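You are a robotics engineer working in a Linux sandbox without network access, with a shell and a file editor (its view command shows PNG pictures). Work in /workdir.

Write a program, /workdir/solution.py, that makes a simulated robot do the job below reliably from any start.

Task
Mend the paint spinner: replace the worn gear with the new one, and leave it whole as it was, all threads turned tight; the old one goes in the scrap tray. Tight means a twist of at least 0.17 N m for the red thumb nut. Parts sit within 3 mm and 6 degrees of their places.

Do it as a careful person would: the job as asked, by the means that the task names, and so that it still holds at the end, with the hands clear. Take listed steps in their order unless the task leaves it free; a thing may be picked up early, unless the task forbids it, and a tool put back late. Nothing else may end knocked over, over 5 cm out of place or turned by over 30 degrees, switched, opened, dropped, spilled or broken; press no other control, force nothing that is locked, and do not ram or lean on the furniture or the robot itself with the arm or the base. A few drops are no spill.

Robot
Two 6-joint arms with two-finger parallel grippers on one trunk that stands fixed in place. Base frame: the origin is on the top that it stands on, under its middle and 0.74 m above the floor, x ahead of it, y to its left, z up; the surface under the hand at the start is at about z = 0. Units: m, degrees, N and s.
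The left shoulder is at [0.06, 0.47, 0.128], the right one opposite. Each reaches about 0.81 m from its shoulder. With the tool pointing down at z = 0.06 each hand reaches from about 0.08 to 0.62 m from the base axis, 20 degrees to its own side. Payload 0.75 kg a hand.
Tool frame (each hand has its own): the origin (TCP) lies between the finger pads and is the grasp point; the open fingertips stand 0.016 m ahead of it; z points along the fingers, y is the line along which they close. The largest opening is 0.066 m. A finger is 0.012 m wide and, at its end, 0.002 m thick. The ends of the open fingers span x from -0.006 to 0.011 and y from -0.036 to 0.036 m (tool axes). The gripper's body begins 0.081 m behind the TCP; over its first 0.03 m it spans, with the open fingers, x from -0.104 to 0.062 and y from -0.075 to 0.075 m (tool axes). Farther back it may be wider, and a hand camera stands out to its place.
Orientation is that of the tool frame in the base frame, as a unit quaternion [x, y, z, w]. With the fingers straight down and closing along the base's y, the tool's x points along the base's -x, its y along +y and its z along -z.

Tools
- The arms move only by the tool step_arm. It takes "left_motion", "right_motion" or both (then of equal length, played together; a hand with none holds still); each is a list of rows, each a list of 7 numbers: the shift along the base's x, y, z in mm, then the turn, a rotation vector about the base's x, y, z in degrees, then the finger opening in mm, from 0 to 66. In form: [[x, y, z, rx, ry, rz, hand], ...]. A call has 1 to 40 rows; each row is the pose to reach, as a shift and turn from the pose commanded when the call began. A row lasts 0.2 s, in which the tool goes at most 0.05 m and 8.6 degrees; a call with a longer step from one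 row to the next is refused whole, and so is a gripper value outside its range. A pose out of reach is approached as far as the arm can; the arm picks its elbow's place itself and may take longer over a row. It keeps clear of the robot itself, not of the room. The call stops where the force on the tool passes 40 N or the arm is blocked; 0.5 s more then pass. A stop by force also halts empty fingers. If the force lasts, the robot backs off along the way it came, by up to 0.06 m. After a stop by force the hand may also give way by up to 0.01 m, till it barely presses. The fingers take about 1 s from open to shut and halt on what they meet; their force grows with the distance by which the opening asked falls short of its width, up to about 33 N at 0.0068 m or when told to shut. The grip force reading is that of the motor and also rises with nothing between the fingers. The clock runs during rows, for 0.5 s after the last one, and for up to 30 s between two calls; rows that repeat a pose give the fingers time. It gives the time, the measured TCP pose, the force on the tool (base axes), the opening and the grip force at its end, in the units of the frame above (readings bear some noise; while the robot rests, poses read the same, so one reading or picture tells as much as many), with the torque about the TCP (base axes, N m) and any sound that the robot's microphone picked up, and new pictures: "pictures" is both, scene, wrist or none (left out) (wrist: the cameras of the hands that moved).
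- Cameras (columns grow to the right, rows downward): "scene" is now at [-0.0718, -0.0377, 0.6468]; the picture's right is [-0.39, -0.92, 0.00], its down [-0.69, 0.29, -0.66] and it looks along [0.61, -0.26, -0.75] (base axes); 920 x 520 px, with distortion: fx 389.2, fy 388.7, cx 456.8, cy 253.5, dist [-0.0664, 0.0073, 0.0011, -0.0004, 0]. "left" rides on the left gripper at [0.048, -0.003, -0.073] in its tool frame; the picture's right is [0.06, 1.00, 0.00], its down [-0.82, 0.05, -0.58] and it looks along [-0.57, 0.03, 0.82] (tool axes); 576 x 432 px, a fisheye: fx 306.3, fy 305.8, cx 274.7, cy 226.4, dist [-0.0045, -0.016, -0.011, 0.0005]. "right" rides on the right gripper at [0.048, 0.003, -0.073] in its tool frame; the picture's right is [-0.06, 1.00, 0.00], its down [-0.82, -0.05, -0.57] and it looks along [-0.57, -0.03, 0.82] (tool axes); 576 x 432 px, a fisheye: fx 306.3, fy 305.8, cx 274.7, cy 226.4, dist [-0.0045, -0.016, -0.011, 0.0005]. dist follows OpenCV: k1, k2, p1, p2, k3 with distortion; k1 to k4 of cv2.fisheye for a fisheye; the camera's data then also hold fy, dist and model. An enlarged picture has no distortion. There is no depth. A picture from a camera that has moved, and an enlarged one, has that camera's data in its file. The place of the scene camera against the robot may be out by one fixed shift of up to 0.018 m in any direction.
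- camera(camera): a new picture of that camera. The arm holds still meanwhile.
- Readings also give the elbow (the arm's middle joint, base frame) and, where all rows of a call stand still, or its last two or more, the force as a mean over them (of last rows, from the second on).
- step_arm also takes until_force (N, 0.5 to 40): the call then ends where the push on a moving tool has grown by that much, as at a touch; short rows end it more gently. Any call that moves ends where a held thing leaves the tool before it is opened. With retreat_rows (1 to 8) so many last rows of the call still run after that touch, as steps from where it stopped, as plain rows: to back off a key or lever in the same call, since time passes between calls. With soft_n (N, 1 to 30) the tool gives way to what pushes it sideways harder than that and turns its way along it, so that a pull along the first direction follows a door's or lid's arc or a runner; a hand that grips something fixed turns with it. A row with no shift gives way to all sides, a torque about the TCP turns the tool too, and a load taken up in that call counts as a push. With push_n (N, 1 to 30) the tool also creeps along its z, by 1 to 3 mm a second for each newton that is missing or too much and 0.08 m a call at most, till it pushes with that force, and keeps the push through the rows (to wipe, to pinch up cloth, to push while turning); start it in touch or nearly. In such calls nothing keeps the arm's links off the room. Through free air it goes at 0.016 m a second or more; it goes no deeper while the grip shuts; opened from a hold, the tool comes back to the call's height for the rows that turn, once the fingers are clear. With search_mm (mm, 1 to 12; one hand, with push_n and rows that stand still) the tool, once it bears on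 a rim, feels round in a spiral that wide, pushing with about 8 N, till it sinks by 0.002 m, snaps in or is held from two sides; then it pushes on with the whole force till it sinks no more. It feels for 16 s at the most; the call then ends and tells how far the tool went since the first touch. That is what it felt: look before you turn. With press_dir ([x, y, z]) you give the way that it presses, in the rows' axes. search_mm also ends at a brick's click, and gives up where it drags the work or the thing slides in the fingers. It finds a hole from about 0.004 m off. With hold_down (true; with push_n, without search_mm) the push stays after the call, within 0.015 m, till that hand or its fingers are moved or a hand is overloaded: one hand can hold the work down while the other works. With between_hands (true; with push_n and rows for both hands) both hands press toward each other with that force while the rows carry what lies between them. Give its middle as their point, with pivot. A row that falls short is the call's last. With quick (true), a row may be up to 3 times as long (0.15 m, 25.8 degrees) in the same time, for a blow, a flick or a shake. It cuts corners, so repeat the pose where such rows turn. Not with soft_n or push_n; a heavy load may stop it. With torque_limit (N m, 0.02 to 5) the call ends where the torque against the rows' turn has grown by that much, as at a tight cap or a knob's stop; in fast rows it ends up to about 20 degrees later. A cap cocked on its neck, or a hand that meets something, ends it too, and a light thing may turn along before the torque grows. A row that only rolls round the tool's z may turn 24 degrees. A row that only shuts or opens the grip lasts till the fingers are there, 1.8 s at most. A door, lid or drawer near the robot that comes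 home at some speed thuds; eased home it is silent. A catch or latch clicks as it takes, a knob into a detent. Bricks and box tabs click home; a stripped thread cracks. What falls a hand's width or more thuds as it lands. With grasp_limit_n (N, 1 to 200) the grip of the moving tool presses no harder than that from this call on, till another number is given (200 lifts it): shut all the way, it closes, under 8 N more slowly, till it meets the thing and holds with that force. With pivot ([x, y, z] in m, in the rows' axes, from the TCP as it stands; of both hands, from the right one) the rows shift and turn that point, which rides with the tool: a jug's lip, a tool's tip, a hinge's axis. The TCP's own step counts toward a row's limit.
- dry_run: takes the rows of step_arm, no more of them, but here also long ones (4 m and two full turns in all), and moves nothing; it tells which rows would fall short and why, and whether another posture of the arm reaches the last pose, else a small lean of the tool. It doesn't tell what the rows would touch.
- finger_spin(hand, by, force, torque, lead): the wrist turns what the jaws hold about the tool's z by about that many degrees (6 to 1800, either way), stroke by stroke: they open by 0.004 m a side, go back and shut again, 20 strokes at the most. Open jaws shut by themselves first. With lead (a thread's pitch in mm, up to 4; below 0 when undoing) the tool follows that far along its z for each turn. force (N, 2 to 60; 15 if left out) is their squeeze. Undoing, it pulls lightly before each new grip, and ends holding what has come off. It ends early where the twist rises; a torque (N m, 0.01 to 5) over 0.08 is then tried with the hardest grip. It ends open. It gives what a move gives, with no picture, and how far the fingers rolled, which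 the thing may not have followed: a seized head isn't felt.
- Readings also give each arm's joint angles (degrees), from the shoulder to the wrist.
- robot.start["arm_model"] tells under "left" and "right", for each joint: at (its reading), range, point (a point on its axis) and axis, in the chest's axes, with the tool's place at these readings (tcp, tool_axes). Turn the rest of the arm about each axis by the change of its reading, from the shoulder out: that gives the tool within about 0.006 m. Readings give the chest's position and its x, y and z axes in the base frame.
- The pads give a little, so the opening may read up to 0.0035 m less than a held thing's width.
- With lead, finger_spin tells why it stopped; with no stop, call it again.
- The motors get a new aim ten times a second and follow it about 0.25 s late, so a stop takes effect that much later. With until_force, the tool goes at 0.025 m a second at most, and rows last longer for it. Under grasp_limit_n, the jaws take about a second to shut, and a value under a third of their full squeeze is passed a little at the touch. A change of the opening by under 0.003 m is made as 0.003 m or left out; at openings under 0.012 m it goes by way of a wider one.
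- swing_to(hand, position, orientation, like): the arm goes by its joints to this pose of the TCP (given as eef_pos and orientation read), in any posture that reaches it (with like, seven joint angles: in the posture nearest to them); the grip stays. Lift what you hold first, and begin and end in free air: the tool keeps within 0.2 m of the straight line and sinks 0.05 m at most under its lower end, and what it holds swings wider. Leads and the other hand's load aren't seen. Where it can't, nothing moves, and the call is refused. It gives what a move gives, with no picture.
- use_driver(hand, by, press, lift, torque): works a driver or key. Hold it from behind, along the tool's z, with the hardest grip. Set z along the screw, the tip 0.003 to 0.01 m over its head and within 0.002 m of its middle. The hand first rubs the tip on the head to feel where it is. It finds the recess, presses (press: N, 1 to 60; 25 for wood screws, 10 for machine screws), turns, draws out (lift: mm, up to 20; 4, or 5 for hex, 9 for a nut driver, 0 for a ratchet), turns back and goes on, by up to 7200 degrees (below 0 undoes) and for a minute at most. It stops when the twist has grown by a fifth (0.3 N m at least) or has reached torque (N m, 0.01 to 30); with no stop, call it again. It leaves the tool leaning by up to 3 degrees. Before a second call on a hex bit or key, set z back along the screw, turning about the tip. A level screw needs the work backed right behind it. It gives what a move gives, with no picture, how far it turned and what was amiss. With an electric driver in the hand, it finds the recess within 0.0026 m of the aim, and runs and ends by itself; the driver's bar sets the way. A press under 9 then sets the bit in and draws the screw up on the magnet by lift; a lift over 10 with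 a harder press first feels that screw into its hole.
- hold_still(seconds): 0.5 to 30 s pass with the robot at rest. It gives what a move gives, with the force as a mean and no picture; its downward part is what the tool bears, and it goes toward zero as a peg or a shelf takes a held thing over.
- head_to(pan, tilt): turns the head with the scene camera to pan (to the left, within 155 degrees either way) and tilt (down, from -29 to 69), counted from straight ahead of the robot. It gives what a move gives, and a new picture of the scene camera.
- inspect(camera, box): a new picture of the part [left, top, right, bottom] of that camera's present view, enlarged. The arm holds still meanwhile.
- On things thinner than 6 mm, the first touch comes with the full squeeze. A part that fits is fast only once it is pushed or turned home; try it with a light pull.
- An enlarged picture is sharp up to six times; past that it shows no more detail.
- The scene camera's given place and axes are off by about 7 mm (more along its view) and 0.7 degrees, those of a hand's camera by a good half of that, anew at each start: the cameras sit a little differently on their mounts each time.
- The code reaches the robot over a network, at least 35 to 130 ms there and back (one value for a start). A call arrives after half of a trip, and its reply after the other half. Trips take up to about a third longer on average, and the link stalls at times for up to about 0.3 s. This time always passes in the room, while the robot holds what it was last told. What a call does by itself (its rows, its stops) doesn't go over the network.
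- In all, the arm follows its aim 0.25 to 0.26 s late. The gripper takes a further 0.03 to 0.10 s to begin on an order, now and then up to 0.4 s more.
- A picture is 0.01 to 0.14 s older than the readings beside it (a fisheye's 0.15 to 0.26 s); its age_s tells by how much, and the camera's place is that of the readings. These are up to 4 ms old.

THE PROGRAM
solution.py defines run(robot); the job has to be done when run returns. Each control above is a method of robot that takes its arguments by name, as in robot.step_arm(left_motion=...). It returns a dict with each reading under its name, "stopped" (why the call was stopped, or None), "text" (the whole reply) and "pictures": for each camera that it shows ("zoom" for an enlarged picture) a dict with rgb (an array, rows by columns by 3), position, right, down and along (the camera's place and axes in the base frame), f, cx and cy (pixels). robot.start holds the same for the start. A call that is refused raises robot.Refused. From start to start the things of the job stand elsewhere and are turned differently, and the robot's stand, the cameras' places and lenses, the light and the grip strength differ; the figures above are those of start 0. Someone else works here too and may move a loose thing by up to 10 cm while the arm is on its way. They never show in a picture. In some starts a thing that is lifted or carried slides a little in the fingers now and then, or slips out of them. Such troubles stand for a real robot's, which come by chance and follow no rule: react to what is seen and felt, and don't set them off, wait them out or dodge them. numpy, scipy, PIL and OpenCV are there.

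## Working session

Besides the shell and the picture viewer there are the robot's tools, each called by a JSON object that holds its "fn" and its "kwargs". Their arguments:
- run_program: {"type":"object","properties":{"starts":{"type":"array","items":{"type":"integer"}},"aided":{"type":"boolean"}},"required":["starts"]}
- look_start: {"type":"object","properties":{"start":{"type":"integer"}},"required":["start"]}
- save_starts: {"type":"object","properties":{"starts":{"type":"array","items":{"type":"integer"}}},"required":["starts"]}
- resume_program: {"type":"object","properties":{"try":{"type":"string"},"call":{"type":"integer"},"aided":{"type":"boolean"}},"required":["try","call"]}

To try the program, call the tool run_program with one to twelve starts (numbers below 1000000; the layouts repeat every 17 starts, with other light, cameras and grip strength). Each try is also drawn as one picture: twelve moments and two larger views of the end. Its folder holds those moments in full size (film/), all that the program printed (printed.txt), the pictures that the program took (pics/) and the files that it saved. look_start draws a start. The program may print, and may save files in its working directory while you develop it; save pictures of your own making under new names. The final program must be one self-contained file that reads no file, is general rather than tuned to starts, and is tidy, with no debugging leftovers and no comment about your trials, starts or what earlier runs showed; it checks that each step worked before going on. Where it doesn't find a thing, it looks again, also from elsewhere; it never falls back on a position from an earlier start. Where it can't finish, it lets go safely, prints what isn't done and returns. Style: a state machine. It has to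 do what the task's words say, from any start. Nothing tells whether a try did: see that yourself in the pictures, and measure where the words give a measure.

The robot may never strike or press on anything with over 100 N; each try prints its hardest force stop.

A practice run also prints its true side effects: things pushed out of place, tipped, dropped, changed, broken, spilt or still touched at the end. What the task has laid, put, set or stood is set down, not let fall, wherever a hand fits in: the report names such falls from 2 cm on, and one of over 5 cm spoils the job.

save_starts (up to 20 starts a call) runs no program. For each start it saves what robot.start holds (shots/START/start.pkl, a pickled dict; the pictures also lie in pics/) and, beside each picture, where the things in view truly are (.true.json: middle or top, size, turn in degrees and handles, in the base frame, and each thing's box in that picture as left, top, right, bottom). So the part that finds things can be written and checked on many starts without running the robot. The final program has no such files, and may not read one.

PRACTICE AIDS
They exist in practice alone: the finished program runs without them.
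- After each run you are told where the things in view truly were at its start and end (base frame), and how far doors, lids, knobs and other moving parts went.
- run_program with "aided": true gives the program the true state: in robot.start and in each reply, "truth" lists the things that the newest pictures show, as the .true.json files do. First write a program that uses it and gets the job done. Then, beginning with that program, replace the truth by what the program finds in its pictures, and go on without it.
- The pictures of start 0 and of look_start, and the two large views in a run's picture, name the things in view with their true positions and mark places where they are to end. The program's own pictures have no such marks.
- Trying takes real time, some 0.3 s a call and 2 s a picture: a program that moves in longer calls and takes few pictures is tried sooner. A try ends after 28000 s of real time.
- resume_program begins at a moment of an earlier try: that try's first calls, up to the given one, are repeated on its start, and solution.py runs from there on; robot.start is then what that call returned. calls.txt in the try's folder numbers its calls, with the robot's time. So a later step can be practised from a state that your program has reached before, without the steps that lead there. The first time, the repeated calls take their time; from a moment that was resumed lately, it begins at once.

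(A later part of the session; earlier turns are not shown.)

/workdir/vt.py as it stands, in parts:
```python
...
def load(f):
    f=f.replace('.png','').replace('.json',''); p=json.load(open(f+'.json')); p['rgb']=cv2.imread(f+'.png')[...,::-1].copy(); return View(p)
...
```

View /workdir/start0/pics/000_scene.png

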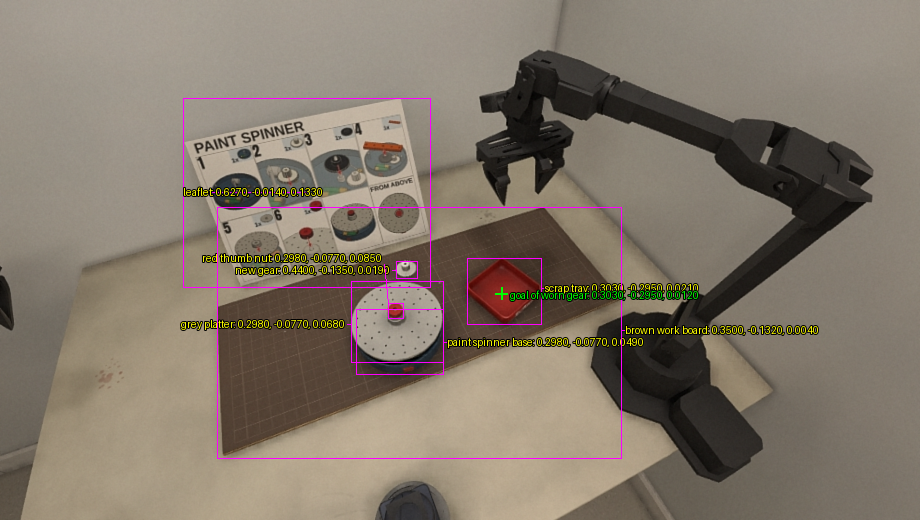

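```bash
cd /workdir && ls runs | tail -8; ls runs/018_start0 | head -30; grep -v "move\|settle\|press" runs/018_start0/printed.txt | cut -c1-190 | tail -120
```

```text
015_start0
016_start0
017_start0
017_start3
017_start7
017_start9
018_start0
018_start7
calls.txt
ck0000.pkl
ck0003.pkl
ck0022.pkl
ck0024.pkl
ck0079.pkl
ck0092.pkl
ck0103.pkl
ck0118.pkl
ck0129.pkl
ck0143.pkl
ck0154.pkl
ck0168.pkl
ck0179.pkl
ck0191.pkl
ck0206.pkl
ck0216.pkl
ck0224.pkl
ck0227.pkl
ck0230.pkl
ck0233.pkl
ck0236.pkl
ck0239.pkl
ck0242.pkl
ck0250.pkl
ck0254.pkl
ck0257.pkl
ck0260.pkl
ck0263.pkl
film
[127 207s]     grip [ 102.8 -198.2   23. ] e [ 0.3   0.1   0.21  0.15 -0.05  0.  ] w 53.6 F [-0.2, -1.4, -1.6] q7 27.7 lag 0.01 tw 0.01
[129 209s]   see platter m 1.00 [ 100.8 -199.6   -0.1] tilt [-0.1  0. ] yaw -126.3 d [-0.5  0.   0.9] 0.4s
[129 209s] STATE PICK bridge real 733
[131 212s]   see spinner m 0.75 [300.  -76.3   6.9] tilt [-0.1 -0.2] yaw -96.5 d [ 0.6  1.  -0.3] 8.6s
[133 223s]   see bridge m 0.76 [299.8 -76.6  48. ] tilt [-0.3  0.4] yaw -96.5 d [-0.2 -0.2  0.6] 11.1s
[136 239s]   see bridge m 0.76 [300.4 -76.5  47.9] tilt [-0.5  0.2] yaw -96.6 d [ 0.6  0.1 -0. ] 0.2s
[138 242s]   see bridge m 0.79 [300.4 -76.5  47.7] tilt [-1.   0.3] yaw -96.6 d [ 0.1 -0.  -0.2] 0.3s
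[141 246s]     grip [300.  -74.7  64.9] e [ 0.3  -0.6   0.6  -0.25 -0.06 -0.  ] w 27.6 F [-1.0, -2.9, -0.3] q7 -24.0 lag -0.07 tw -0.06
[143 250s]   see bridge m 0.92 [298.7 -76.2 117.4] tilt [-0.2  0.2] yaw -96.4 d [-0.8 -0.7  0.5] 0.2s
[143 250s]   hold [ 2.4  0.1 17. ] tilt [-0.2 -0. ] yaw -0.0
[143 250s] STATE PARK bridge real 867
[145 254s]   see bridge m 0.90 [ 392.  -426.9  118. ] tilt [ 0.3 -0.5] yaw -96.3 d [-0.2  0.3  0.2] 0.2s
[145 254s]   hold [ 2.5  0.2 17.1] tilt [-0.5  0.3] yaw -0.1
[152 261s]     grip [ 391.  -425.1   25.4] e [ 0.   0.1  0.3  0.  -0.  -0. ] w 49.6 F [0.9, 0.2, -1.0] q7 -75.3 lag -0.02 tw 0.00
[154 263s]   see bridge m 0.86 [ 390.7 -426.7    9.3] tilt [-0.8  0.1] yaw -96.3 d [-0.   1.1  1. ] 0.2s
[154 263s] STATE PICK black gear real 923
[156 267s]   see spinner m 0.81 [299.8 -76.2   6.8] tilt [-0.  -0.3] yaw -96.5 d [-0.2  0.1 -0.1] 8.3s
[158 276s]   see black gear m 0.76 [299.7 -76.2  31.3] tilt [-0.1  0.1] yaw -94.2 d [-0.1  0.1  0.3] 0.5s
[161 282s]   see black gear m 0.74 [300.3 -76.1  31.3] tilt [-0.  -0.1] yaw -94.2 d [ 0.5  0.1 -0. ] 0.4s
[163 285s]   see black gear m 0.74 [300.  -76.4  31.5] tilt [ 0. -0.] yaw -94.2 d [-0.3 -0.3  0.3] 0.9s
[166 290s]     grip [300.8 -73.3  53.6] e [-0.1  -0.1  -0.2  -0.16  0.01 -0.  ] w 19.1 F [0.7, 0.9, 0.0] q7 -26.8 lag -0.07 tw 0.03
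[168 294s]   see black gear m 0.75 [300.6 -75.2 110.8] tilt [ 0.  -0.3] yaw -94.7 d [ 0.5 -0.3 -0.2] 0.3s
[168 294s]   hold [ 3.7  0.1 22.3] tilt [0.1 0.2] yaw 0.3
[168 294s] STATE PARK black gear real 1018
[170 297s]   see black gear m 0.90 [ 419.8 -221.3  111.6] tilt [0.  0.3] yaw -94.9 d [0.6 0.7 0.2] 0.4s
[170 297s]   hold [ 3.8  0.1 22.2] tilt [0.3 0.2] yaw 0.2
[177 304s]     grip [ 419.9 -217.3   29.4] e [ 0.   -0.2   0.1  -0.08  0.09 -0.  ] w 41.1 F [-0.5, -0.2, -2.2] q7 -50.4 lag 0.01 tw 0.01
[179 306s]   see black gear m 0.93 [ 418.7 -220.9    8.3] tilt [0.1 0.1] yaw -94.9 d [-0.9 -0.3  1.3] 0.4s
[179 306s] STATE PICK worn gear real 1071
[181 309s]   see spinner m 0.81 [299.9 -76.1   6.9] tilt [-0.1 -0.2] yaw -96.5 d [0.1 0.1 0.1] 8.6s
[183 319s]   see worn gear m 0.73 [ 295.6 -110.6   25.8] tilt [-0.3 -0.1] yaw -93.7 d [-0.5 -0.7  1.7] 0.5s
[186 324s]   see worn gear m 0.78 [ 295.9 -110.3   24.9] tilt [-0.  -0.2] yaw -93.7 d [ 0.3  0.4 -0.9] 0.4s
[189 329s]     grip [ 296.6 -107.9   49.6] e [-0.2   0.01 -0.2  -0.09 -0.08  0.16] w 14.4 F [1.7, 3.4, -0.5] q7 -28.9 lag 0.03 tw -0.06
[191 333s]   see worn gear m 0.92 [ 295.6 -111.7  108.6] tilt [-0.4  0.4] yaw -94.0 d [ 0.8 -0.4 -0. ] 0.4s
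[191 333s]   hold [ 3.3  0.2 24.8] tilt [0.3 0.1] yaw 0.1
[191 333s] STATE SCRAP worn gear real 1149
[193 336s]   see scrap tray m 0.86 [ 304.7 -294.8   10.7] tilt [ 0.  -0.3] yaw 20.5 d [ 0.1 -7.3  2.7] 5.1s
[195 343s]   see worn gear m 0.89 [ 302.7 -294.3  107.1] tilt [-0.1  0. ] yaw -143.5 d [-0.1  0.2  0. ] 0.3s
[195 343s]   hold [ 3.3  0.2 24.7] tilt [0.1 0.1] yaw 0.2
[203 351s]     grip [ 305.8 -292.9   36.4] e [-0.1 -0.1  0.  -0.   0.   0. ] w 36.4 F [1.2, 2.2, 0.7] q7 -0.6 lag 0.00 tw 0.07
[205 353s]   see worn gear m 0.85 [ 303.  -293.6   13.3] tilt [ 0.  -0.1] yaw -143.6 d [-0.4  1.   1.7] 0.3s
[206 353s]   see scrap tray m 0.88 [ 304.8 -294.3   10.8] tilt [-0.3 -0. ] yaw 20.5 d [0.1 0.4 0.1] 0.1s
[206 353s] STATE PICK new gear real 1228
[208 356s]   see new gear m 1.00 [ 442.4 -135.9    8.8] tilt [-0.2 -0. ] yaw -2.3 d [-2.2  0.1  0.8] 0.4s
[211 362s]   see new gear m 0.99 [ 441.5 -136.2    8. ] tilt [0.1 0. ] yaw -2.3 d [-0.9 -0.2 -0.8] 0.4s
[214 366s]     grip [ 442.2 -134.3   33. ] e [ 0.1 -0.   0.3 -0.  -0.  -0. ] w 14.1 F [2.1, 1.1, 0.1] q7 -0.0 lag 0.01 tw 0.03
[216 369s]   see new gear m 0.82 [ 440.5 -134.7  111.4] tilt [ 0.  -0.3] yaw -2.4 d [-0.6  1.2 -0. ] 0.3s
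[216 369s]   hold [ 1.3  0.2 25.1] tilt [-0.1  0.1] yaw -136.3
[216 369s] STATE FIT new gear real 1266
[218 372s]   see spinner m 0.83 [300.  -76.1   6.9] tilt [-0.1 -0.4] yaw -96.5 d [0.1 0.  0. ] 8.5s
[219 372s]   see new gear m 0.93 [298.6 -76.  108.3] tilt [-0.1 -0.3] yaw 44.5 d [ 0.  -0.4  0.2] 0.4s
[219 372s]   hold [ 1.3  0.2 25.1] tilt [-0.1  0. ] yaw -140.9
[220 372s]   see spinner m 0.79 [300.  -76.2   6.9] tilt [-0.  -0.3] yaw -96.5 d [-0.  -0.1  0. ] 0.5s
[223 389s]   see new gear m 0.41 [291.4 -95.7  87.8] tilt [ 0.5 -9.6] yaw -91.2 d [-2.   2.8  6.9] 0.8s
[223 389s]   hold [ 1.3  0.2 25.1] tilt [-0.1  0. ] yaw -140.9
FIT: the new gear is not where it should be
[224 393s] STATE FIT new gear real 1374
[226 399s]   see spinner m 0.79 [299.8 -76.3   6.7] tilt [-0.1 -0.2] yaw -96.4 d [-0.2 -0.1 -0.2] 7.8s
[227 399s]   see new gear m 0.38 [302.4 -83.8 109.5] tilt [2.1 6.2] yaw 39.7 d [-1.6 -4.3  6.4] 0.9s
[227 399s]   hold [ 1.3  0.2 25.1] tilt [-0.1  0. ] yaw -140.9
FIT: the new gear is not where it should be
[227 399s] STATE FIT new gear real 1427
[229 409s]   see spinner m 0.79 [299.7 -76.5   6.8] tilt [-0.1 -0.2] yaw -96.4 d [-0.1 -0.2  0. ] 8.1s
[230 409s]   see new gear m 0.41 [302.7 -83.5 109.1] tilt [1.2 7.2] yaw 47.7 d [-0.7 -3.4  6.1] 0.9s
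[230 409s]   hold [ 1.3  0.2 25.1] tilt [-0.1  0. ] yaw -140.9
FIT: the new gear is not where it should be
[230 409s] STATE FIT new gear real 1466
[232 419s]   see spinner m 0.79 [299.9 -76.4   6.7] tilt [-0.1 -0.2] yaw -96.4 d [ 0.2  0.1 -0.1] 8.5s
[233 419s]   see new gear m 0.40 [302.4 -84.  109.3] tilt [1.2 7. ] yaw 47.8 d [-0.9 -3.8  5.8] 1.0s
[233 419s]   hold [ 1.3  0.2 25.1] tilt [-0.1  0. ] yaw -140.9
FIT: the new gear is not where it should be
[233 419s] STATE FIT new gear real 1506
[235 430s]   see spinner m 0.79 [299.9 -76.5   6.7] tilt [-0.1 -0.2] yaw -96.4 d [-0. -0.  0.] 8.5s
[236 430s]   see new gear m 0.40 [302.1 -84.4 109.4] tilt [1.2 7.5] yaw 47.7 d [-0.9 -4.   5.8] 1.1s
[236 430s]   hold [ 1.3  0.2 25.1] tilt [-0.1  0. ] yaw -140.9
FIT: the new gear is not where it should be
[236 430s] STATE FIT new gear real 1548
[238 441s]   see spinner m 0.79 [299.5 -76.4   6.7] tilt [-0.1 -0.2] yaw -96.4 d [-0.3  0.   0.1] 8.1s
[239 441s]   see new gear m 0.39 [301.8 -84.  110.2] tilt [1.2 7.1] yaw 47.9 d [-0.7 -3.4  6.4] 0.8s
[239 441s]   hold [ 1.3  0.2 25.1] tilt [-0.1  0. ] yaw -140.9
FIT: the new gear is not where it should be
[239 441s] STATE FIT new gear real 1590
[241 452s]   see spinner m 0.79 [299.9 -76.1   7. ] tilt [-0.1 -0.2] yaw -96.4 d [0.3 0.4 0.2] 7.3s
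[242 452s]   see new gear m 0.42 [301.4 -84.2 111. ] tilt [1.8 6.4] yaw 39.8 d [-1.2 -4.2  6.4] 0.9s
[242 452s]   hold [ 1.3  0.2 25.1] tilt [-0.1  0. ] yaw -140.9
FIT: the new gear is not where it should be
[242 452s] STATE FIT new gear real 1627
[244 462s]   see spinner m 0.79 [299.9 -76.    6.9] tilt [-0.1 -0.2] yaw -96.4 d [-0.   0.1 -0. ] 7.3s
[245 462s]   see new gear m 0.73 [301.8 -85.  108.5] tilt [ 2.3 16.2] yaw 46.4 d [-0.5 -4.6  3.6] 0.3s
[245 462s]   hold [ 6.1  0.2 21.7] tilt [15.8  0.4] yaw -143.3
[246 462s]   see spinner m 0.76 [299.9 -76.    7. ] tilt [-0.  -0.2] yaw -96.5 d [-0.  0.  0.] 0.5s
[249 478s]   see new gear m 0.37 [ 299.8 -114.4   57. ] tilt [ 7.9 -2.5] yaw -98.2 d [ 1.6 -4.5 -3.5] 0.9s
[249 478s]   hold [ 6.1  0.2 21.7] tilt [15.8  0.4] yaw -143.3
FIT: the new gear is not where it should be
[250 482s] STATE FIT new gear real 1715
[253 488s]   see spinner m 0.70 [300.1 -76.4   6.8] tilt [-0.1 -0.5] yaw -152.4 d [ 0.3 -0.4 -0.1] 8.3s
[254 488s]   see new gear m 0.28 [300.6 -79.5 103.6] tilt [-1.8 19.3] yaw 45.1 d [ 0.1  3.2 -3.4] 0.9s
[254 488s]   hold [ 6.1  0.2 21.7] tilt [15.8  0.4] yaw -143.3
FIT: the new gear is not where it should be
[254 488s] STATE FIT new gear real 1767
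[256 501s]   see spinner m 0.80 [300.2 -76.6   6.8] tilt [-0.2 -0.1] yaw -96.6 d [ 0.  -0.2 -0. ] 8.5s
[257 501s]   see new gear m 0.29 [302.  -81.6 104.2] tilt [12.6 16.6] yaw -6.5 d [ 4.9  0.5 -3.5] 0.9s
[257 501s]   hold [ 6.1  0.2 21.7] tilt [15.8  0.4] yaw -143.3
FIT: the new gear is not where it should be
[257 501s] STATE FIT new gear real 1811
[259 513s]   see spinner m 0.71 [300.1 -76.3   6.8] tilt [-0.1 -0.3] yaw -96.5 d [-0.1  0.3 -0. ] 7.6s
[260 513s]   see new gear m 0.25 [300.4 -80.9 104.2] tilt [10.1 19.4] yaw 44.6 d [-0.6  3.4 -2.3] 0.8s
[260 513s]   hold [ 6.1  0.2 21.7] tilt [15.8  0.4] yaw -143.3
FIT: the new gear is not where it should be
[260 513s] STATE FIT new gear real 1854
[262 523s]   see spinner m 0.70 [300.1 -76.5   6.9] tilt [-0.1 -0.6] yaw -160.6 d [ 0.  -0.2  0.1] 7.8s
[263 523s]   see new gear m 0.28 [299.8 -81.  104.1] tilt [ 8.5 20.4] yaw 43.2 d [ 0.2  2.  -2.6] 0.9s
[263 523s]   hold [ 6.1  0.2 21.7] tilt [15.8  0.4] yaw -143.3
FIT: the new gear is not where it should be
[263 523s] STATE FIT new gear real 1893
[265 535s]   see spinner m 0.83 [300.2 -76.9   6.7] tilt [-0.3 -0.2] yaw 83.5 d [ 0.1 -0.4 -0.1] 7.6s
[266 535s]   see new gear m 0.31 [301.6 -81.4 104.4] tilt [15.6 10.6] yaw -20.2 d [ 4.   1.4 -3.1] 0.9s
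[266 535s]   hold [ 6.1  0.2 21.7] tilt [15.8  0.4] yaw -143.3
FIT: the new gear is not where it should be
Not done: FIT
```

```bash
cd /workdir && cat rl.py; cat g10.py; cat tools_sheet.py; ls shots; cat shots/0/*.true.json 2>/dev/null | head -c 3000; ls shots/0 shots/0/pics
```

```text
"""replay stored locate calls: rl.py glob [-d]"""
from vt import *
import sys,glob,os
THINGS={t.name:t for t in (BASE,NUT,PLATTER,BRIDGE,BLACK,WORN,NEW,TRAY)}
IDX={}
def stored(f):
    d,hid,name,guess,spread,swivel,T=pickle.load(open(f,'rb')); v=View.__new__(View); v.__dict__.update(d)
    n=int(os.path.basename(f)[1:5]); run=os.path.dirname(f)
    if os.path.exists(f[:-4]+'.png'): g=f[:-4]+'.json'
    else: g=oldpic(run,n,v)
    v.rgb=cv2.imread(g[:-5]+'.png')[...,::-1].copy()
    v.log=np.log(v.rgb.astype(np.float32)+25); v.hidden=np.unpackbits(hid)[:v.rgb.shape[0]*v.rgb.shape[1]].reshape(v.rgb.shape[:2])
    return v,THINGS[name],guess,spread,swivel,T
if __name__=='__main__':
    ims=[]; stat={}
    for f in sorted(sum([glob.glob(a) for a in sys.argv[1:] if a[0]!='-'],[])):
        v,th,g,sp,sw,T=stored(f); t0=time.time(); U=locate(v,th,g,sp,0); m=0 if U is None else v.match(U,th.fine); dt=time.time()-t0
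        d=9 if T is None or U is None else norm((U-T)[:3,3]); stat.setdefault(th.name,[]).append((m,dt))
        if '-q' not in sys.argv or m<.62 or d>.4: print(f[5:],'old %.2f'%(0 if T is None else v.match(T,th.fine)),'new %.2f'%m,U is not None and desc(U),U is not None and (U-g)[:3,3],'moved %.1f %.1fs'%(d,dt))
        if '-d' in sys.argv: ims.append(draw(v,g if U is None else U,th.fine,1))
    for k,x in stat.items(): x=np.array(x); print(k,len(x),np.percentile(x[:,0],[0,10,50,100]),'t',np.percentile(x[:,1],[50,100]))
    if ims: tile(ims,min(4,len(ims)),k=min(1,2.8/min(4,len(ims))))
from rl import *
ims=[]
for f in ['runs/018_start0/v0223_new.pkl','runs/018_start0/v0227_new.pkl','runs/018_start0/v0233_new.pkl','runs/018_start0/v0263_new.pkl','runs/018_start7/v0305_new.pkl','runs/018_start7/v0309_new.pkl']:
    v,th,g,sp,sw,T=stored(f)
    ck=sorted(glob.glob(os.path.dirname(f)+'/ck*.pkl'))[-1]
    class Un(pickle.Unpickler):
        def persistent_load(s,p): return p
    d,a,_,_=Un(open(ck,'rb')).load(); tool=v.pose@inv(a['true_mount']); hold=inv(tool)@g; res=[]
    for p in (0,-8,8,-16,16,-24,24,-32,32):
        G=tool@pose(2.5,0,12,ry=p)@pose(-2.5,0,-12)@hold; U=locate(v,th,G,8,0); res.append((v.match(U,th.fine),p,U))
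    print(f,['%d:%.2f'%(p,m) for m,p,_ in res]); m,p,U=max(res,key=lambda r:r[0]); print('    ',desc(inv(tool)@U@pose(rx=180)))
    ims.append(draw(v,U,th.fine,1))
tile(ims,3,k=.7)
import sys, numpy as np, cv2
def sheet(files, out, cols=3, scale=1.0):
    ims=[cv2.imread(f) for f in files]
    h=max(i.shape[0] for i in ims); w=max(i.shape[1] for i in ims)
    rows=(len(ims)+cols-1)//cols
    S=np.zeros((rows*h,cols*w,3),np.uint8)
    for k,(i,f) in enumerate(zip(ims,files)):
        i=i.copy()
        cv2.putText(i,'/'.join(f.split('/')[-3:]).replace('pics/',''),(5,18),0,0.55,(0,255,255),1)
        S[(k//cols)*h:(k//cols)*h+i.shape[0],(k%cols)*w:(k%cols)*w+i.shape[1]]=i
    S=cv2.resize(S,None,fx=scale,fy=scale,interpolation=cv2.INTER_AREA)
    cv2.imwrite(out,S)
if __name__=='__main__':
    sheet(sys.argv[4:],sys.argv[1],int(sys.argv[2]),float(sys.argv[3]))
0
1
10
11
12
13
14
15
16
2
3
4
5
6
7
8
9
shots/0:
pics
start.pkl

shots/0/pics:
000_left.json
000_left.png
000_left.true.json
000_right.json
000_right.png
000_right.true.json
000_scene.json
000_scene.png
000_scene.true.json
```

```bash
cd /workdir && cat vt.py; python3 - <<'E'
import json,pickle,numpy as np
for s in range(17):
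    t=json.load(open(f'shots/{s}/pics/000_scene.true.json'))
    t=t if isinstance(t,list) else t.get('things',t)
    if s==0: print(json.dumps(t)[:1800])
st=pickle.load(open('shots/0/start.pkl','rb')); print(st['arm_model']['right']['range'])
E
```

```text
import pickle,json,numpy as np,cv2,time
for f in ('a_head','b_shapes','c_view'): exec(open(f'/workdir/src/{f}.py').read())
np.set_printoptions(precision=2,suppress=True,linewidth=170)
def from_cam(d):
    T=d['T']; p=dict(rgb=d['rgb'],right=T[:3,0],down=T[:3,1],along=T[:3,2],position=T[:3,3]/1000,f=d['fx'],fy=d['fy'],cx=d['cx'],cy=d['cy'])
    if d['model']!='pinhole': p.update(model=d['model'],dist=d['dist'])
    return View(p)
def load(f):
    f=f.replace('.png','').replace('.json',''); p=json.load(open(f+'.json')); p['rgb']=cv2.imread(f+'.png')[...,::-1].copy(); return View(p)
def draw(v,T,M,k=1.3,col=(0,255,0),im=None):
    if im is None:
        im=v.rgb[...,::-1].copy(); im[v.hidden>0]=im[v.hidden>0]//2+np.uint8([60,0,60])
        im=cv2.resize(im,None,fx=k,fy=k,interpolation=cv2.INTER_CUBIC)
    _,u,n,ok=v.trace(T,M); ok&=v.shows(u)[0]
    for p in u[ok]: cv2.circle(im,tuple(int(x) for x in ((p+.5)*k-.5)*16),16,col,-1,cv2.LINE_AA,4)
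    return im
def tile(ims,cols,out='view/s.png',k=1):
    h=max(i.shape[0] for i in ims); w=max(i.shape[1] for i in ims); S=np.zeros((-(-len(ims)//cols)*h,cols*w,3),np.uint8)
    for j,i in enumerate(ims): S[j//cols*h:j//cols*h+i.shape[0],j%cols*w:j%cols*w+i.shape[1]]=i
    cv2.imwrite('/workdir/'+out,cv2.resize(S,None,fx=k,fy=k,interpolation=cv2.INTER_AREA))
def desc(T): return '%s tilt %s yaw %.1f'%(T[:3,3],T[:2,2]*57.3,heading(T[:3,0]))
def bundle(views,Ts,model,g0,gs,prior,reaches):
    g=np.array(g0,float); V=np.zeros((len(views),6)); m=len(g)
    for reach in reaches:
        obs=[]
        for v,T,x in zip(views,Ts,V):
            M=model(g); _,u,n,ok=v.trace(T@pose(*x),M); ok&=v.shows(u)[0]; obs.append((ok,)+v.edges(T@pose(*x),M,reach))
        def f(x):
            M=model(x[:m]); r=[]
            for k,(v,T,(ok,_,u,n,_,w)) in enumerate(zip(views,Ts,obs)):
                y=x[m+6*k:m+6*k+6]; e=((v.project(apply(T@pose(*y),M[ok,:3]))-u)*n).sum(1); s=reach/4
                r+=[np.sqrt(w)*np.sign(e)*s*np.sqrt(np.log1p((e/s)**2)),y/prior]
            return np.concatenate(r+[(x[:m]-g0)/gs])
        r=least_squares(f,np.r_[g,V.ravel()],max_nfev=12); g=r.x[:m]; V=r.x[m:].reshape(-1,6)
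    print('geom',g,'rms %.3f'%np.sqrt(np.mean(r.fun**2)))
    return g,[T@pose(*v) for T,v in zip(Ts,V)]
O=[(n,T,from_cam(a),from_cam(b)) for n,T,a,b in pickle.load(open('/workdir/runs/016_start0/out.pkl','rb'))]
[{"name": "paint spinner base", "centre": [0.298, -0.077, 0.049], "size": [0.16, 0.16, 0.081], "yaw": -97.0, "tilt": 0, "foot_top_z": [0.008, 0.089], "box": [356, 309, 443, 374]}, {"name": "new gear", "centre": [0.44, -0.135, 0.019], "size": [0.042, 0.042, 0.021], "yaw": -151.0, "tilt": 0, "foot_top_z": [0.008, 0.029], "box": [396, 261, 417, 278]}, {"name": "grey platter", "centre": [0.298, -0.077, 0.068], "size": [0.16, 0.16, 0.02], "yaw": -97.0, "tilt": 0, "foot_top_z": [0.058, 0.078], "box": [351, 281, 443, 362]}, {"name": "red thumb nut", "centre": [0.298, -0.077, 0.085], "size": [0.025, 0.025, 0.014], "yaw": -97.0, "tilt": 0, "foot_top_z": [0.078, 0.092], "box": [388, 303, 403, 318]}, {"name": "spinner scrap", "top": [0.303, -0.295, 0.012], "size": [0.104, 0.104], "yaw": -70.0}, {"name": "scrap tray", "centre": [0.303, -0.295, 0.021], "size": [0.11, 0.11, 0.026], "yaw": -70.0, "tilt": 0, "foot_top_z": [0.008, 0.034], "box": [467, 258, 541, 324]}, {"name": "brown work board", "centre": [0.35, -0.132, 0.004], "size": [0.76, 0.3, 0.008], "yaw": -90.0, "tilt": 0, "foot_top_z": [0.0, 0.008], "box": [217, 207, 621, 458]}, {"name": "leaflet", "centre": [0.627, -0.014, 0.133], "size": [0.42, 0.193, 0.265], "yaw": -92.0, "tilt": 0, "foot_top_z": [0.0, 0.265], "box": [183, 98, 430, 287]}]
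[[-175.0, 175.0], [-104.0, 70.0], [0.0, 0.0], [2.0, 178.0], [-175.0, 175.0], [-105.0, 126.0], [-175.0, 175.0]]
```

```bash
cd /workdir && head -60 runs/018_start7/printed.txt | cut -c1-200; ls runs/018_start7 | grep -v "^v0\|^ck"
```

```text
[0 0s] STATE SURVEY red nut real 0
[3 5s] STATE CALIBRATE red nut real 16
[4 14s]     move [360.7  20.6 133.5] e [-1.84  0.2   0.28 -0.13  0.06  0.06] w 65.9 F [-1.6, -1.0, -1.1]
[5 14s]   see platter m 0.99 [372.4  36.7  43.6] tilt [-3.4  3.4] yaw -9.4 d [  2.4   4.2 -14.4] 0.6s
[6 16s]     roll [360.9  21.3 133.5] e [-1.64  0.9   0.28  0.13  0.25 -0.34] w 65.9 F [2.5, 4.5, 0.5] q7 -119.5 lag -0.49 tw 0.10
[7 18s]     move [354.3  25.7 134.6] e [-1.88  1.17  2.37  0.44 -0.09  0.29] w 65.9 F [1.6, 1.4, -0.1]
[8 18s]   see platter m 0.98 [361.7  33.4  42. ] tilt [-2.9  2.3] yaw -9.2 d [-10.8  -3.3  -1.6] 0.6s
[9 21s]     roll [354.5  25.2 134.5] e [-1.68  0.67  2.27  0.16 -0.19  0.46] w 65.9 F [-0.2, 1.6, -0.5] q7 119.7 lag 0.27 tw -0.09
[10 22s]     move [354.6  25.2 134.4] e [-1.58  0.67  2.17  0.24 -0.11  0.16] w 65.9 F [1.2, 2.6, -0.1]
[11 22s]   see platter m 0.98 [370.6  25.7  42.7] tilt [-2.2  3.1] yaw -9.2 d [ 9.  -7.7  0.7] 0.5s
[12 25s]     roll [354.7  24.5 134.4] e [-1.48 -0.03  2.17  0.38  0.05 -0.54] w 65.9 F [1.8, 3.4, 1.3] q7 0.7 lag -0.70 tw 0.07
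[13 26s]     move [304.8  31.5 123.8] e [-2.39  0.87  1.25  0.21  0.01  0.27] w 65.9 F [0.3, 2.5, 0.3]
[14 26s]   see platter m 0.97 [374.1  40.3  48.9] tilt [-3.7  3.1] yaw -9.3 d [ 3.5 14.6  6.2] 0.5s
[15 28s]     roll [304.9  30.3 123.6] e [-2.29 -0.32  1.05  0.08  0.17 -0.46] w 65.9 F [-2.4, -3.3, -1.5] q7 0.7 lag -0.67 tw 0.07
[16 29s]     move [384.1 -20.1 132.3] e [ 1.73 -1.75  2.72  0.32 -0.04 -0.24] w 65.9 F [0.1, -0.3, -0.6]
[17 29s]   see platter m 1.00 [370.7  34.3  40.6] tilt [-3.1  3.8] yaw -9.2 d [-3.4 -6.  -8.4] 0.4s
[18 31s]     move [353.8  24.7 131.9] e [-2.38  0.17 -0.33 -0.43  0.19  0.32] w 65.9 F [-4.3, -5.8, -3.1]
[20 33s]     move [355.6  23.6 131.4] e [ 0.52  0.14 -1.16 -0.09 -0.01  0.1 ] w 65.9 F [5.6, 9.7, 2.9]
[21 33s]   see platter m 1.00 [354.7  42.   56.3] tilt [-0.1 -0. ] yaw -11.2 d [-16.    7.7  15.7] 0.6s
[21 33s]   mount [  6.98   0.38 -13.91  -0.75  -0.11   0.07] offset [ 3.39 -1.2   1.81] scene [-15.33   9.53  -0.  ] board [332.7 -40.5   0. ] tilt [0. 0.] yaw -1.0
[21 33s] STATE DRAW_NEAR red nut real 79
[22 35s]     move [347.1  29.7 133.9] e [-0.35 -0.08  2.94  0.01 -0.38 -0.01] w 65.9 F [-1.9, -1.9, -0.9]
[23 35s]   see platter m 1.00 [354.8  42.3  57.2] tilt [-0.1 -0. ] yaw -11.3 d [0.2 0.3 1. ] 0.5s
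[24 36s]     move [347.1  29.7 132.1] e [-0.76 -0.89  0.03 -0.29  0.13 -0.02] w 54.0 F [-2.8, -3.3, -2.1]
[25 40s]     settle [354.4  42.4 101.5] e [-0.53 -0.21  0.01 -0.22  0.11 -0.02] w 54.0 F [-1.0, -1.1, -1.8]
[26 40s]   see platter m 0.97 [354.7  42.   57. ] tilt [-0.1 -0. ] yaw -11.3 d [-0.1 -0.3 -0.2] 0.3s
[27 41s]     press [354.2  42.3  84.5] e [-0.26  0.58  0.3   0.23  0.02 -0.03] w 54.0 F [-0.4, -2.2, 2.8]
[29 44s]     grip [354.9  42.3  83.7] e [ 0.72 -0.01 -0.81  0.07 -0.09 -0.12] w 31.1 F [1.0, 2.3, -0.3] q7 0.2 lag -0.09 tw -0.06
[30 47s]     press [282.7  -5.9  83.4] e [13.39 -3.55 -1.18  0.12 -0.61 -1.59] w 30.7 F [11.8, 14.1, -3.2]
[31 48s]     press [280.3  -7.8  84. ] e [23.89 -8.88 -0.55 -0.03 -1.09 -2.49] w 30.7 F [14.8, 12.8, -2.0]
[32 49s]     press [274.   -6.2  84. ] e [ 28.35 -12.69  -0.55  -0.29  -1.    -2.99] w 30.7 F [4.2, -12.2, -0.4]
[33 50s]     press [273.5  -6.4  83.9] e [ 32.2  -16.84  -0.61  -0.53  -0.95  -3.41] w 30.7 F [4.6, -16.8, 0.9]
[34 50s]     press [273.5  -6.1  83.9] e [ 36.01 -20.85  -0.69  -1.14  -0.73  -3.8 ] w 30.7 F [2.6, -22.4, 2.9]
[36 52s]     grip [274.3  -6.   83.7] e [ 0.81  0.11 -0.2  -0.    0.01 -0.05] w 52.5 F [0.9, 3.4, -0.1] q7 12.3 lag 0.04 tw -0.07
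[37 54s]     move [274.1  -6.5 136. ] e [ 0.58 -0.37  2.27  0.29 -0.28  0.19] w 52.5 F [-0.7, -0.9, -0.6]
[37 54s] STATE DRAW_NEAR red nut real 199
[38 58s]     move [269.7  -4.1 132.1] e [-0.51  0.53 -1.66  0.2   0.12 -0.17] w 52.5 F [2.8, 5.8, 0.3]
[39 58s]   see platter m 1.00 [274.7  -4.7  56.8] tilt [-0.2 -0.2] yaw -17.8 d [ 1.1  2.3 -0.4] 0.6s
[39 58s] STATE UNSCREW red nut real 211
[40 60s]     move [273.3  -3.4 132.5] e [ 1.28  0.71 -0.78  0.24 -0.28  0.09] w 52.5 F [0.3, -0.2, -0.9]
[41 60s]   see platter m 1.00 [274.   -6.1  56.8] tilt [-0.1  0.1] yaw -17.9 d [-0.7 -1.4  0. ] 0.6s
[43 71s]     move [273.   -5.7 132.3] e [-0.85  0.26 -0.98  0.16  0.05 -0.07] w 46.6 F [-0.1, 0.7, -1.1]
[44 74s]     settle [275.5  -4.9 109.8] e [ 1.29  0.43 -2.99  0.1  -0.13  0.08] w 46.6 F [4.6, 9.4, 0.9]
[45 74s]   see red nut m 0.90 [274.2  -5.   77.3] tilt [-0.  -0.2] yaw -114.6 d [0.2 1.  0.5] 0.4s
[46 77s]     settle [274.6  -4.5 113.4] e [ 0.16 -0.11  0.08  0.12 -0.1  -0.09] w 46.6 F [2.1, 3.3, -0.6]
[47 77s]   see red nut m 0.91 [274.1  -5.3  77.1] tilt [ 0.  -0.1] yaw -114.5 d [-0.1 -0.3 -0.2] 0.4s
[48 79s]     press [274.  -6.  97.] e [-0.14 -0.94  0.22 -0.13 -0.02 -0.13] w 46.6 F [-2.1, -4.6, 0.8]
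[50 80s]   see platter m 1.00 [274.7  -5.3  56.7] tilt [-0.2 -0.2] yaw -17.8 d [ 0.7  0.8 -0.1] 0.4s
[51 80s]   see red nut m 0.88 [274.   -5.4  77. ] tilt [ 0.  -0.1] yaw -114.6 d [-0.1 -0.1 -0.1] 0.4s
[52 83s]     grip [274.4  -6.3  96.6] e [ 0.41 -0.29 -0.4  -0.08  0.08  0.  ] w 23.3 F [2.5, 4.9, 0.0] q7 159.8 lag 0.08 tw 0.02
[53 86s]     roll [272.2  -7.1  97.4] e [-1.84 -1.11 -0.54 -0.55  0.23 -0.73] w 22.6 F [1.1, 5.9, 1.5] q7 -159.1 lag -0.87 tw 0.13
[54 87s]     grip [273.3  -5.4  97.7] e [-0.73  0.58 -0.21 -0.05 -0.06 -0.27] w 34.4 F [1.7, 5.8, -0.1] q7 -159.6 lag -0.42 tw 0.10
[55 90s]     roll [273.1  -5.4  98.2] e [-0.92  0.59  0.31  0.01 -0.01  0.72] w 34.4 F [1.4, 3.2, -0.6] q7 159.4 lag 0.60 tw -0.11
[56 90s]   see platter m 1.00 [272.9  -6.   57.1] tilt [-0.  -0.2] yaw -19.1 d [-1.8 -0.7  0.4] 0.3s
[57 90s]   see red nut m 0.88 [272.9  -6.2  78.3] tilt [ 0.  -0.2] yaw -113.7 d [-1.1 -0.8  1.3] 0.3s
[58 92s]     grip [273.3  -6.7  98.6] e [-0.71 -0.68  0.71 -0.24  0.25 -0.07] w 22.6 F [0.3, 0.4, 0.4] q7 160.0 lag -0.04 tw 0.08
[59 96s]     roll [273.1  -6.5  99.6] e [-0.93 -0.5   0.79 -0.24  0.1  -0.21] w 22.6 F [-0.3, -2.0, 0.5] q7 -159.7 lag -0.28 tw 0.10
[60 97s]     grip [272.6  -6.   99.6] e [-1.42  0.01  0.85 -0.07  0.29 -0.1 ] w 34.4 F [-0.7, -1.8, -0.9] q7 -159.9 lag -0.12 tw 0.05
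[61 101s]     roll [273.6  -4.3 101. ] e [-0.41  1.7   2.17  0.34 -0.02  0.82] w 34.4 F [3.3, 5.5, 0.6] q7 159.2 lag 0.77 tw -0.08
[62 101s]   see platter m 1.00 [272.6  -6.3  56.8] tilt [-0.  -0.1] yaw -17.5 d [-0.3 -0.3 -0.3] 0.4s
calls.txt
film
film.png
pics
printed.txt
solution.py
```

```bash
cd /workdir && python3 - <<'E'
import json,pickle,numpy as np
for s in range(17):
    t={x['name']:x for x in json.load(open(f'shots/{s}/pics/000_scene.true.json'))}
    b=t['paint spinner base']; c=np.array(b['centre'][:2])*1000; sh=np.array([60,-470]); bear=np.degrees(np.arctan2(*(c-sh)[::-1]))
    q7=(bear+180-b['yaw']+180)%360-180
    g=np.array(t['new gear']['centre'][:2])*1000; tr=np.array(t['scrap tray']['centre'][:2])*1000; bo=t['brown work board']; lf=t.get('leaflet')
    print(s,'base',c,'yaw',b['yaw'],'reach %.0f q7 %.0f'%(np.linalg.norm(c-sh),q7),'gear',g,'%.0f'%np.linalg.norm(g-sh),'tray',tr,'%.0f'%np.linalg.norm(tr-sh),'board',bo['centre'][:2],bo['yaw'],'leaf',lf and lf['centre'][:2])
E
```

```text
Traceback (most recent call last):
  File "<stdin>", line 3, in <module>
TypeError: string indices must be integers, not 'str'
```

View /workdir/runs/018_start7/film.png

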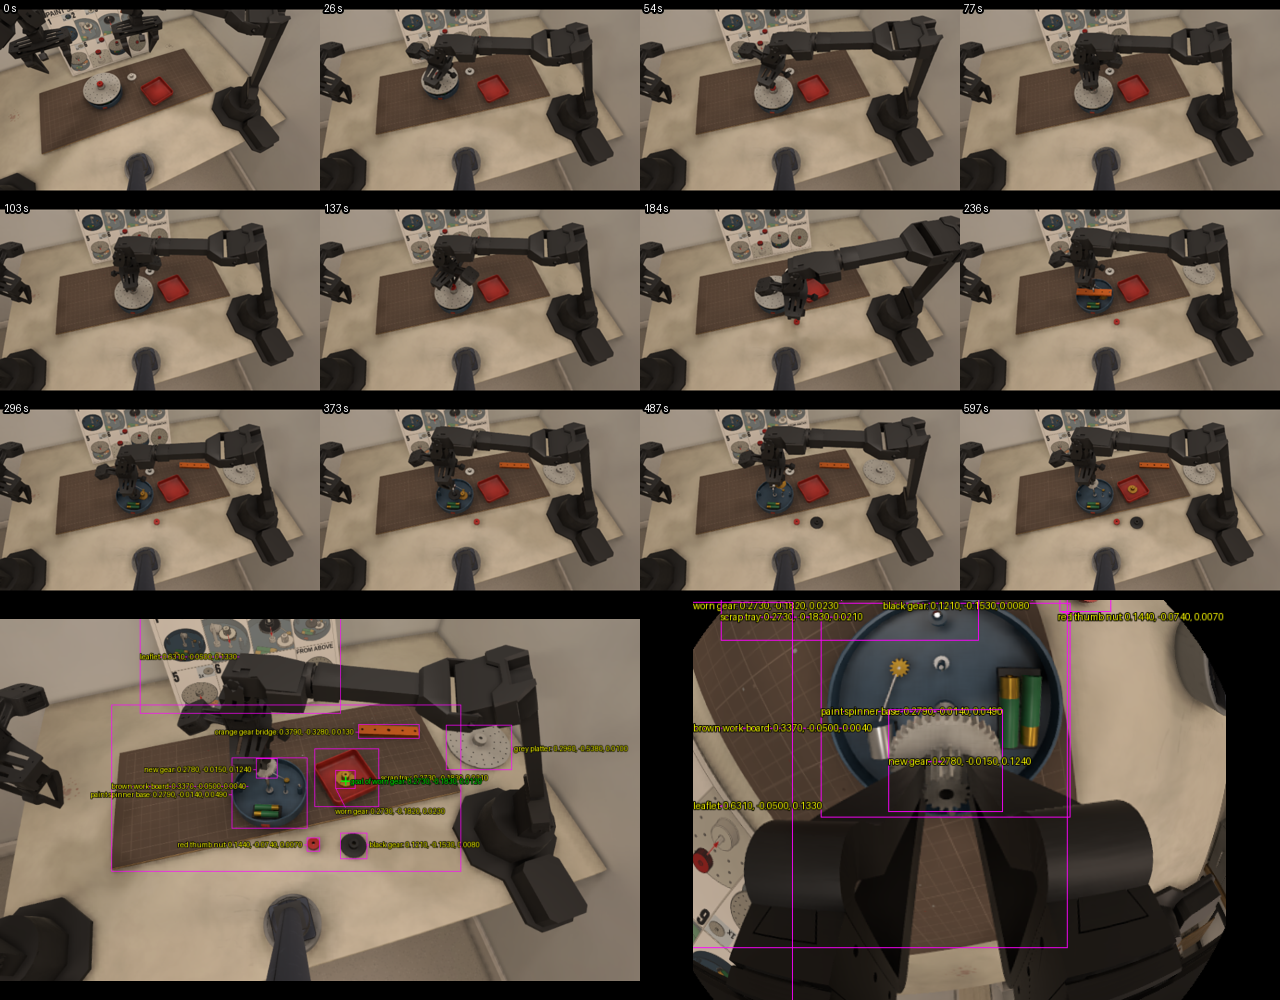

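```bash
cd /workdir && python3 - <<'E'
import json,pickle,numpy as np
for s in range(17):
    t=json.load(open(f'shots/{s}/pics/000_scene.true.json'))
    t=t if isinstance(t,list) else t['things']
    t={x['name']:x for x in t}
    b=t['paint spinner base']; c=np.array(b['centre'][:2])*1000; sh=np.array([60,-470]); bear=np.degrees(np.arctan2(*(c-sh)[::-1]))
    q7=(bear+180-b['yaw']+180)%360-180
    g=np.array(t['new gear']['centre'][:2])*1000 if 'new gear' in t else c*0; tr=np.array(t['scrap tray']['centre'][:2])*1000; bo=t['brown work board']; lf=t.get('leaflet')
    print(s,'base',c,'yaw',b['yaw'],'reach %.0f q7 %.0f'%(np.linalg.norm(c-sh),q7),'gear',g,'%.0f'%np.linalg.norm(g-sh),'tray',tr,'%.0f'%np.linalg.norm(tr-sh),'board',bo['centre'][:2],bo['yaw'],'leaf',lf and lf['centre'][:2])
E
```

```text
0 base [298. -77.] yaw -97.0 reach 459 q7 -24 gear [ 440. -135.] 507 tray [ 303. -295.] 299 board [0.35, -0.132] -90.0 leaf [0.627, -0.014]
1 base [408. -30.] yaw -80.0 reach 561 q7 -48 gear [ 396. -226.] 415 tray [ 371. -323.] 344 board [0.353, -0.048] -90.0 leaf [0.629, -0.127]
2 base [308. -48.] yaw -76.0 reach 489 q7 -44 gear [458. -72.] 563 tray [ 275. -300.] 274 board [0.338, -0.069] -90.0 leaf [0.622, -0.102]
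3 base [397. -27.] yaw -92.0 reach 557 q7 -35 gear [ 400. -162.] 459 tray [ 370. -279.] 364 board [0.342, -0.005] -88.0 leaf [0.621, -0.047]
4 base [334. -30.] yaw -90.0 reach 518 q7 -32 gear [ 380. -195.] 422 tray [ 345. -384.] 298 board [0.331, -0.109] -91.0 leaf [0.608, 0.017]
5 base [324. -63.] yaw -41.0 reach 485 q7 -82 gear [ 406. -258.] 406 tray [ 353. -366.] 311 board [0.331, -0.091] -90.0 leaf [0.624, -0.039]
6 base [277.  -9.] yaw -58.0 reach 510 q7 -57 gear [ 416. -181.] 459 tray [ 360. -306.] 342 board [0.332, -0.032] -88.0 leaf [0.62, -0.07]
7 base [361.  34.] yaw -102.0 reach 587 q7 -19 gear [ 402. -108.] 498 tray [ 273. -184.] 357 board [0.337, -0.05] -92.0 leaf [0.631, -0.05]
8 base [308. -44.] yaw -92.0 reach 493 q7 -28 gear [435. -18.] 587 tray [ 335. -288.] 330 board [0.349, -0.055] -89.0 leaf [0.617, -0.047]
9 base [377.  34.] yaw -76.0 reach 595 q7 -46 gear [ 352. -132.] 447 tray [ 249. -232.] 304 board [0.328, -0.039] -94.0 leaf [0.617, -0.047]Traceback (most recent call last):
  File "<stdin>", line 8, in <module>
KeyError: 'brown work board'
```

```bash
cd /workdir && cat > layouts.py <<'E'
import json,pickle,numpy as np
def truth(s):
    t=json.load(open(f'/workdir/shots/{s}/pics/000_scene.true.json'))
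    t=t if isinstance(t,list) else t['things']
    t={x['name']:x for x in t}
    t['board']=[v for k,v in t.items() if 'board' in k or 'mat' in k][0]
    return t
if __name__=='__main__':
  for s in range(17):
    t=truth(s)
    b=t['paint spinner base']; c=np.array(b['centre'][:2])*1000; sh=np.array([60,-470]); bear=np.degrees(np.arctan2(*(c-sh)[::-1]))
    q7=(bear+180-b['yaw']+180)%360-180
    g=np.array(t['new gear']['centre'][:2])*1000 if 'new gear' in t else c*0; tr=np.array(t['scrap tray']['centre'][:2])*1000; bo=t['board']; lf=t.get('leaflet')
    print(s,'base',c,'yaw',b['yaw'],'reach %.0f q7 %.0f'%(np.linalg.norm(c-sh),q7),'gear',g,'%.0f'%np.linalg.norm(g-sh),'tray',tr,'%.0f'%np.linalg.norm(tr-sh),bo['name'],bo['centre'][:2],bo['size'],bo['yaw'],'leaf',lf and lf['centre'][:2])
E
python3 layouts.py | tail -8; python3 tools_sheet.py view/s.png 4 .42 $(for s in 1 2 3 4 5 6 8 9 10 11 12 13 14 15 16; do echo shots/$s/pics/000_scene.png; done)
```

```text
2 base [308. -48.] yaw -76.0 reach 489 q7 -44 gear [458. -72.] 563 tray [ 275. -300.] 274 brown work board [0.338, -0.069] [0.76, 0.3, 0.008] -90.0 leaf [0.622, -0.102]
3 base [397. -27.] yaw -92.0 reach 557 q7 -35 gear [ 400. -162.] 459 tray [ 370. -279.] 364 brown work board [0.342, -0.005] [0.76, 0.3, 0.008] -88.0 leaf [0.621, -0.047]
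4 base [334. -30.] yaw -90.0 reach 518 q7 -32 gear [ 380. -195.] 422 tray [ 345. -384.] 298 brown work board [0.331, -0.109] [0.76, 0.3, 0.008] -91.0 leaf [0.608, 0.017]
5 base [324. -63.] yaw -41.0 reach 485 q7 -82 gear [ 406. -258.] 406 tray [ 353. -366.] 311 brown work board [0.331, -0.091] [0.76, 0.3, 0.008] -90.0 leaf [0.624, -0.039]
6 base [277.  -9.] yaw -58.0 reach 510 q7 -57 gear [ 416. -181.] 459 tray [ 360. -306.] 342 brown work board [0.332, -0.032] [0.76, 0.3, 0.008] -88.0 leaf [0.62, -0.07]
7 base [361.  34.] yaw -102.0 reach 587 q7 -19 gear [ 402. -108.] 498 tray [ 273. -184.] 357 brown work board [0.337, -0.05] [0.76, 0.3, 0.008] -92.0 leaf [0.631, -0.05]
8 base [308. -44.] yaw -92.0 reach 493 q7 -28 gear [435. -18.] 587 tray [ 335. -288.] 330 brown work board [0.349, -0.055] [0.76, 0.3, 0.008] -89.0 leaf [0.617, -0.047]
9 base [377.  34.] yaw -76.0 reach 595 q7 -46 gear [ 352. -132.] 447 tray [ 249. -232.] 304 brown work board [0.328, -0.039] [0.76, 0.3, 0.008] -94.0 leaf [0.617, -0.047]Traceback (most recent call last):
  File "/workdir/layouts.py", line 10, in <module>
    t=truth(s)
  File "/workdir/layouts.py", line 6, in truth
    t['board']=[v for k,v in t.items() if 'board' in k or 'mat' in k][0]
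               ~~~~~~~~~~~~~~~~~~~~~~~~~~~~~~~~~~~~~~~~~~~~~~~~~~~~~~^^^
IndexError: list index out of range
```

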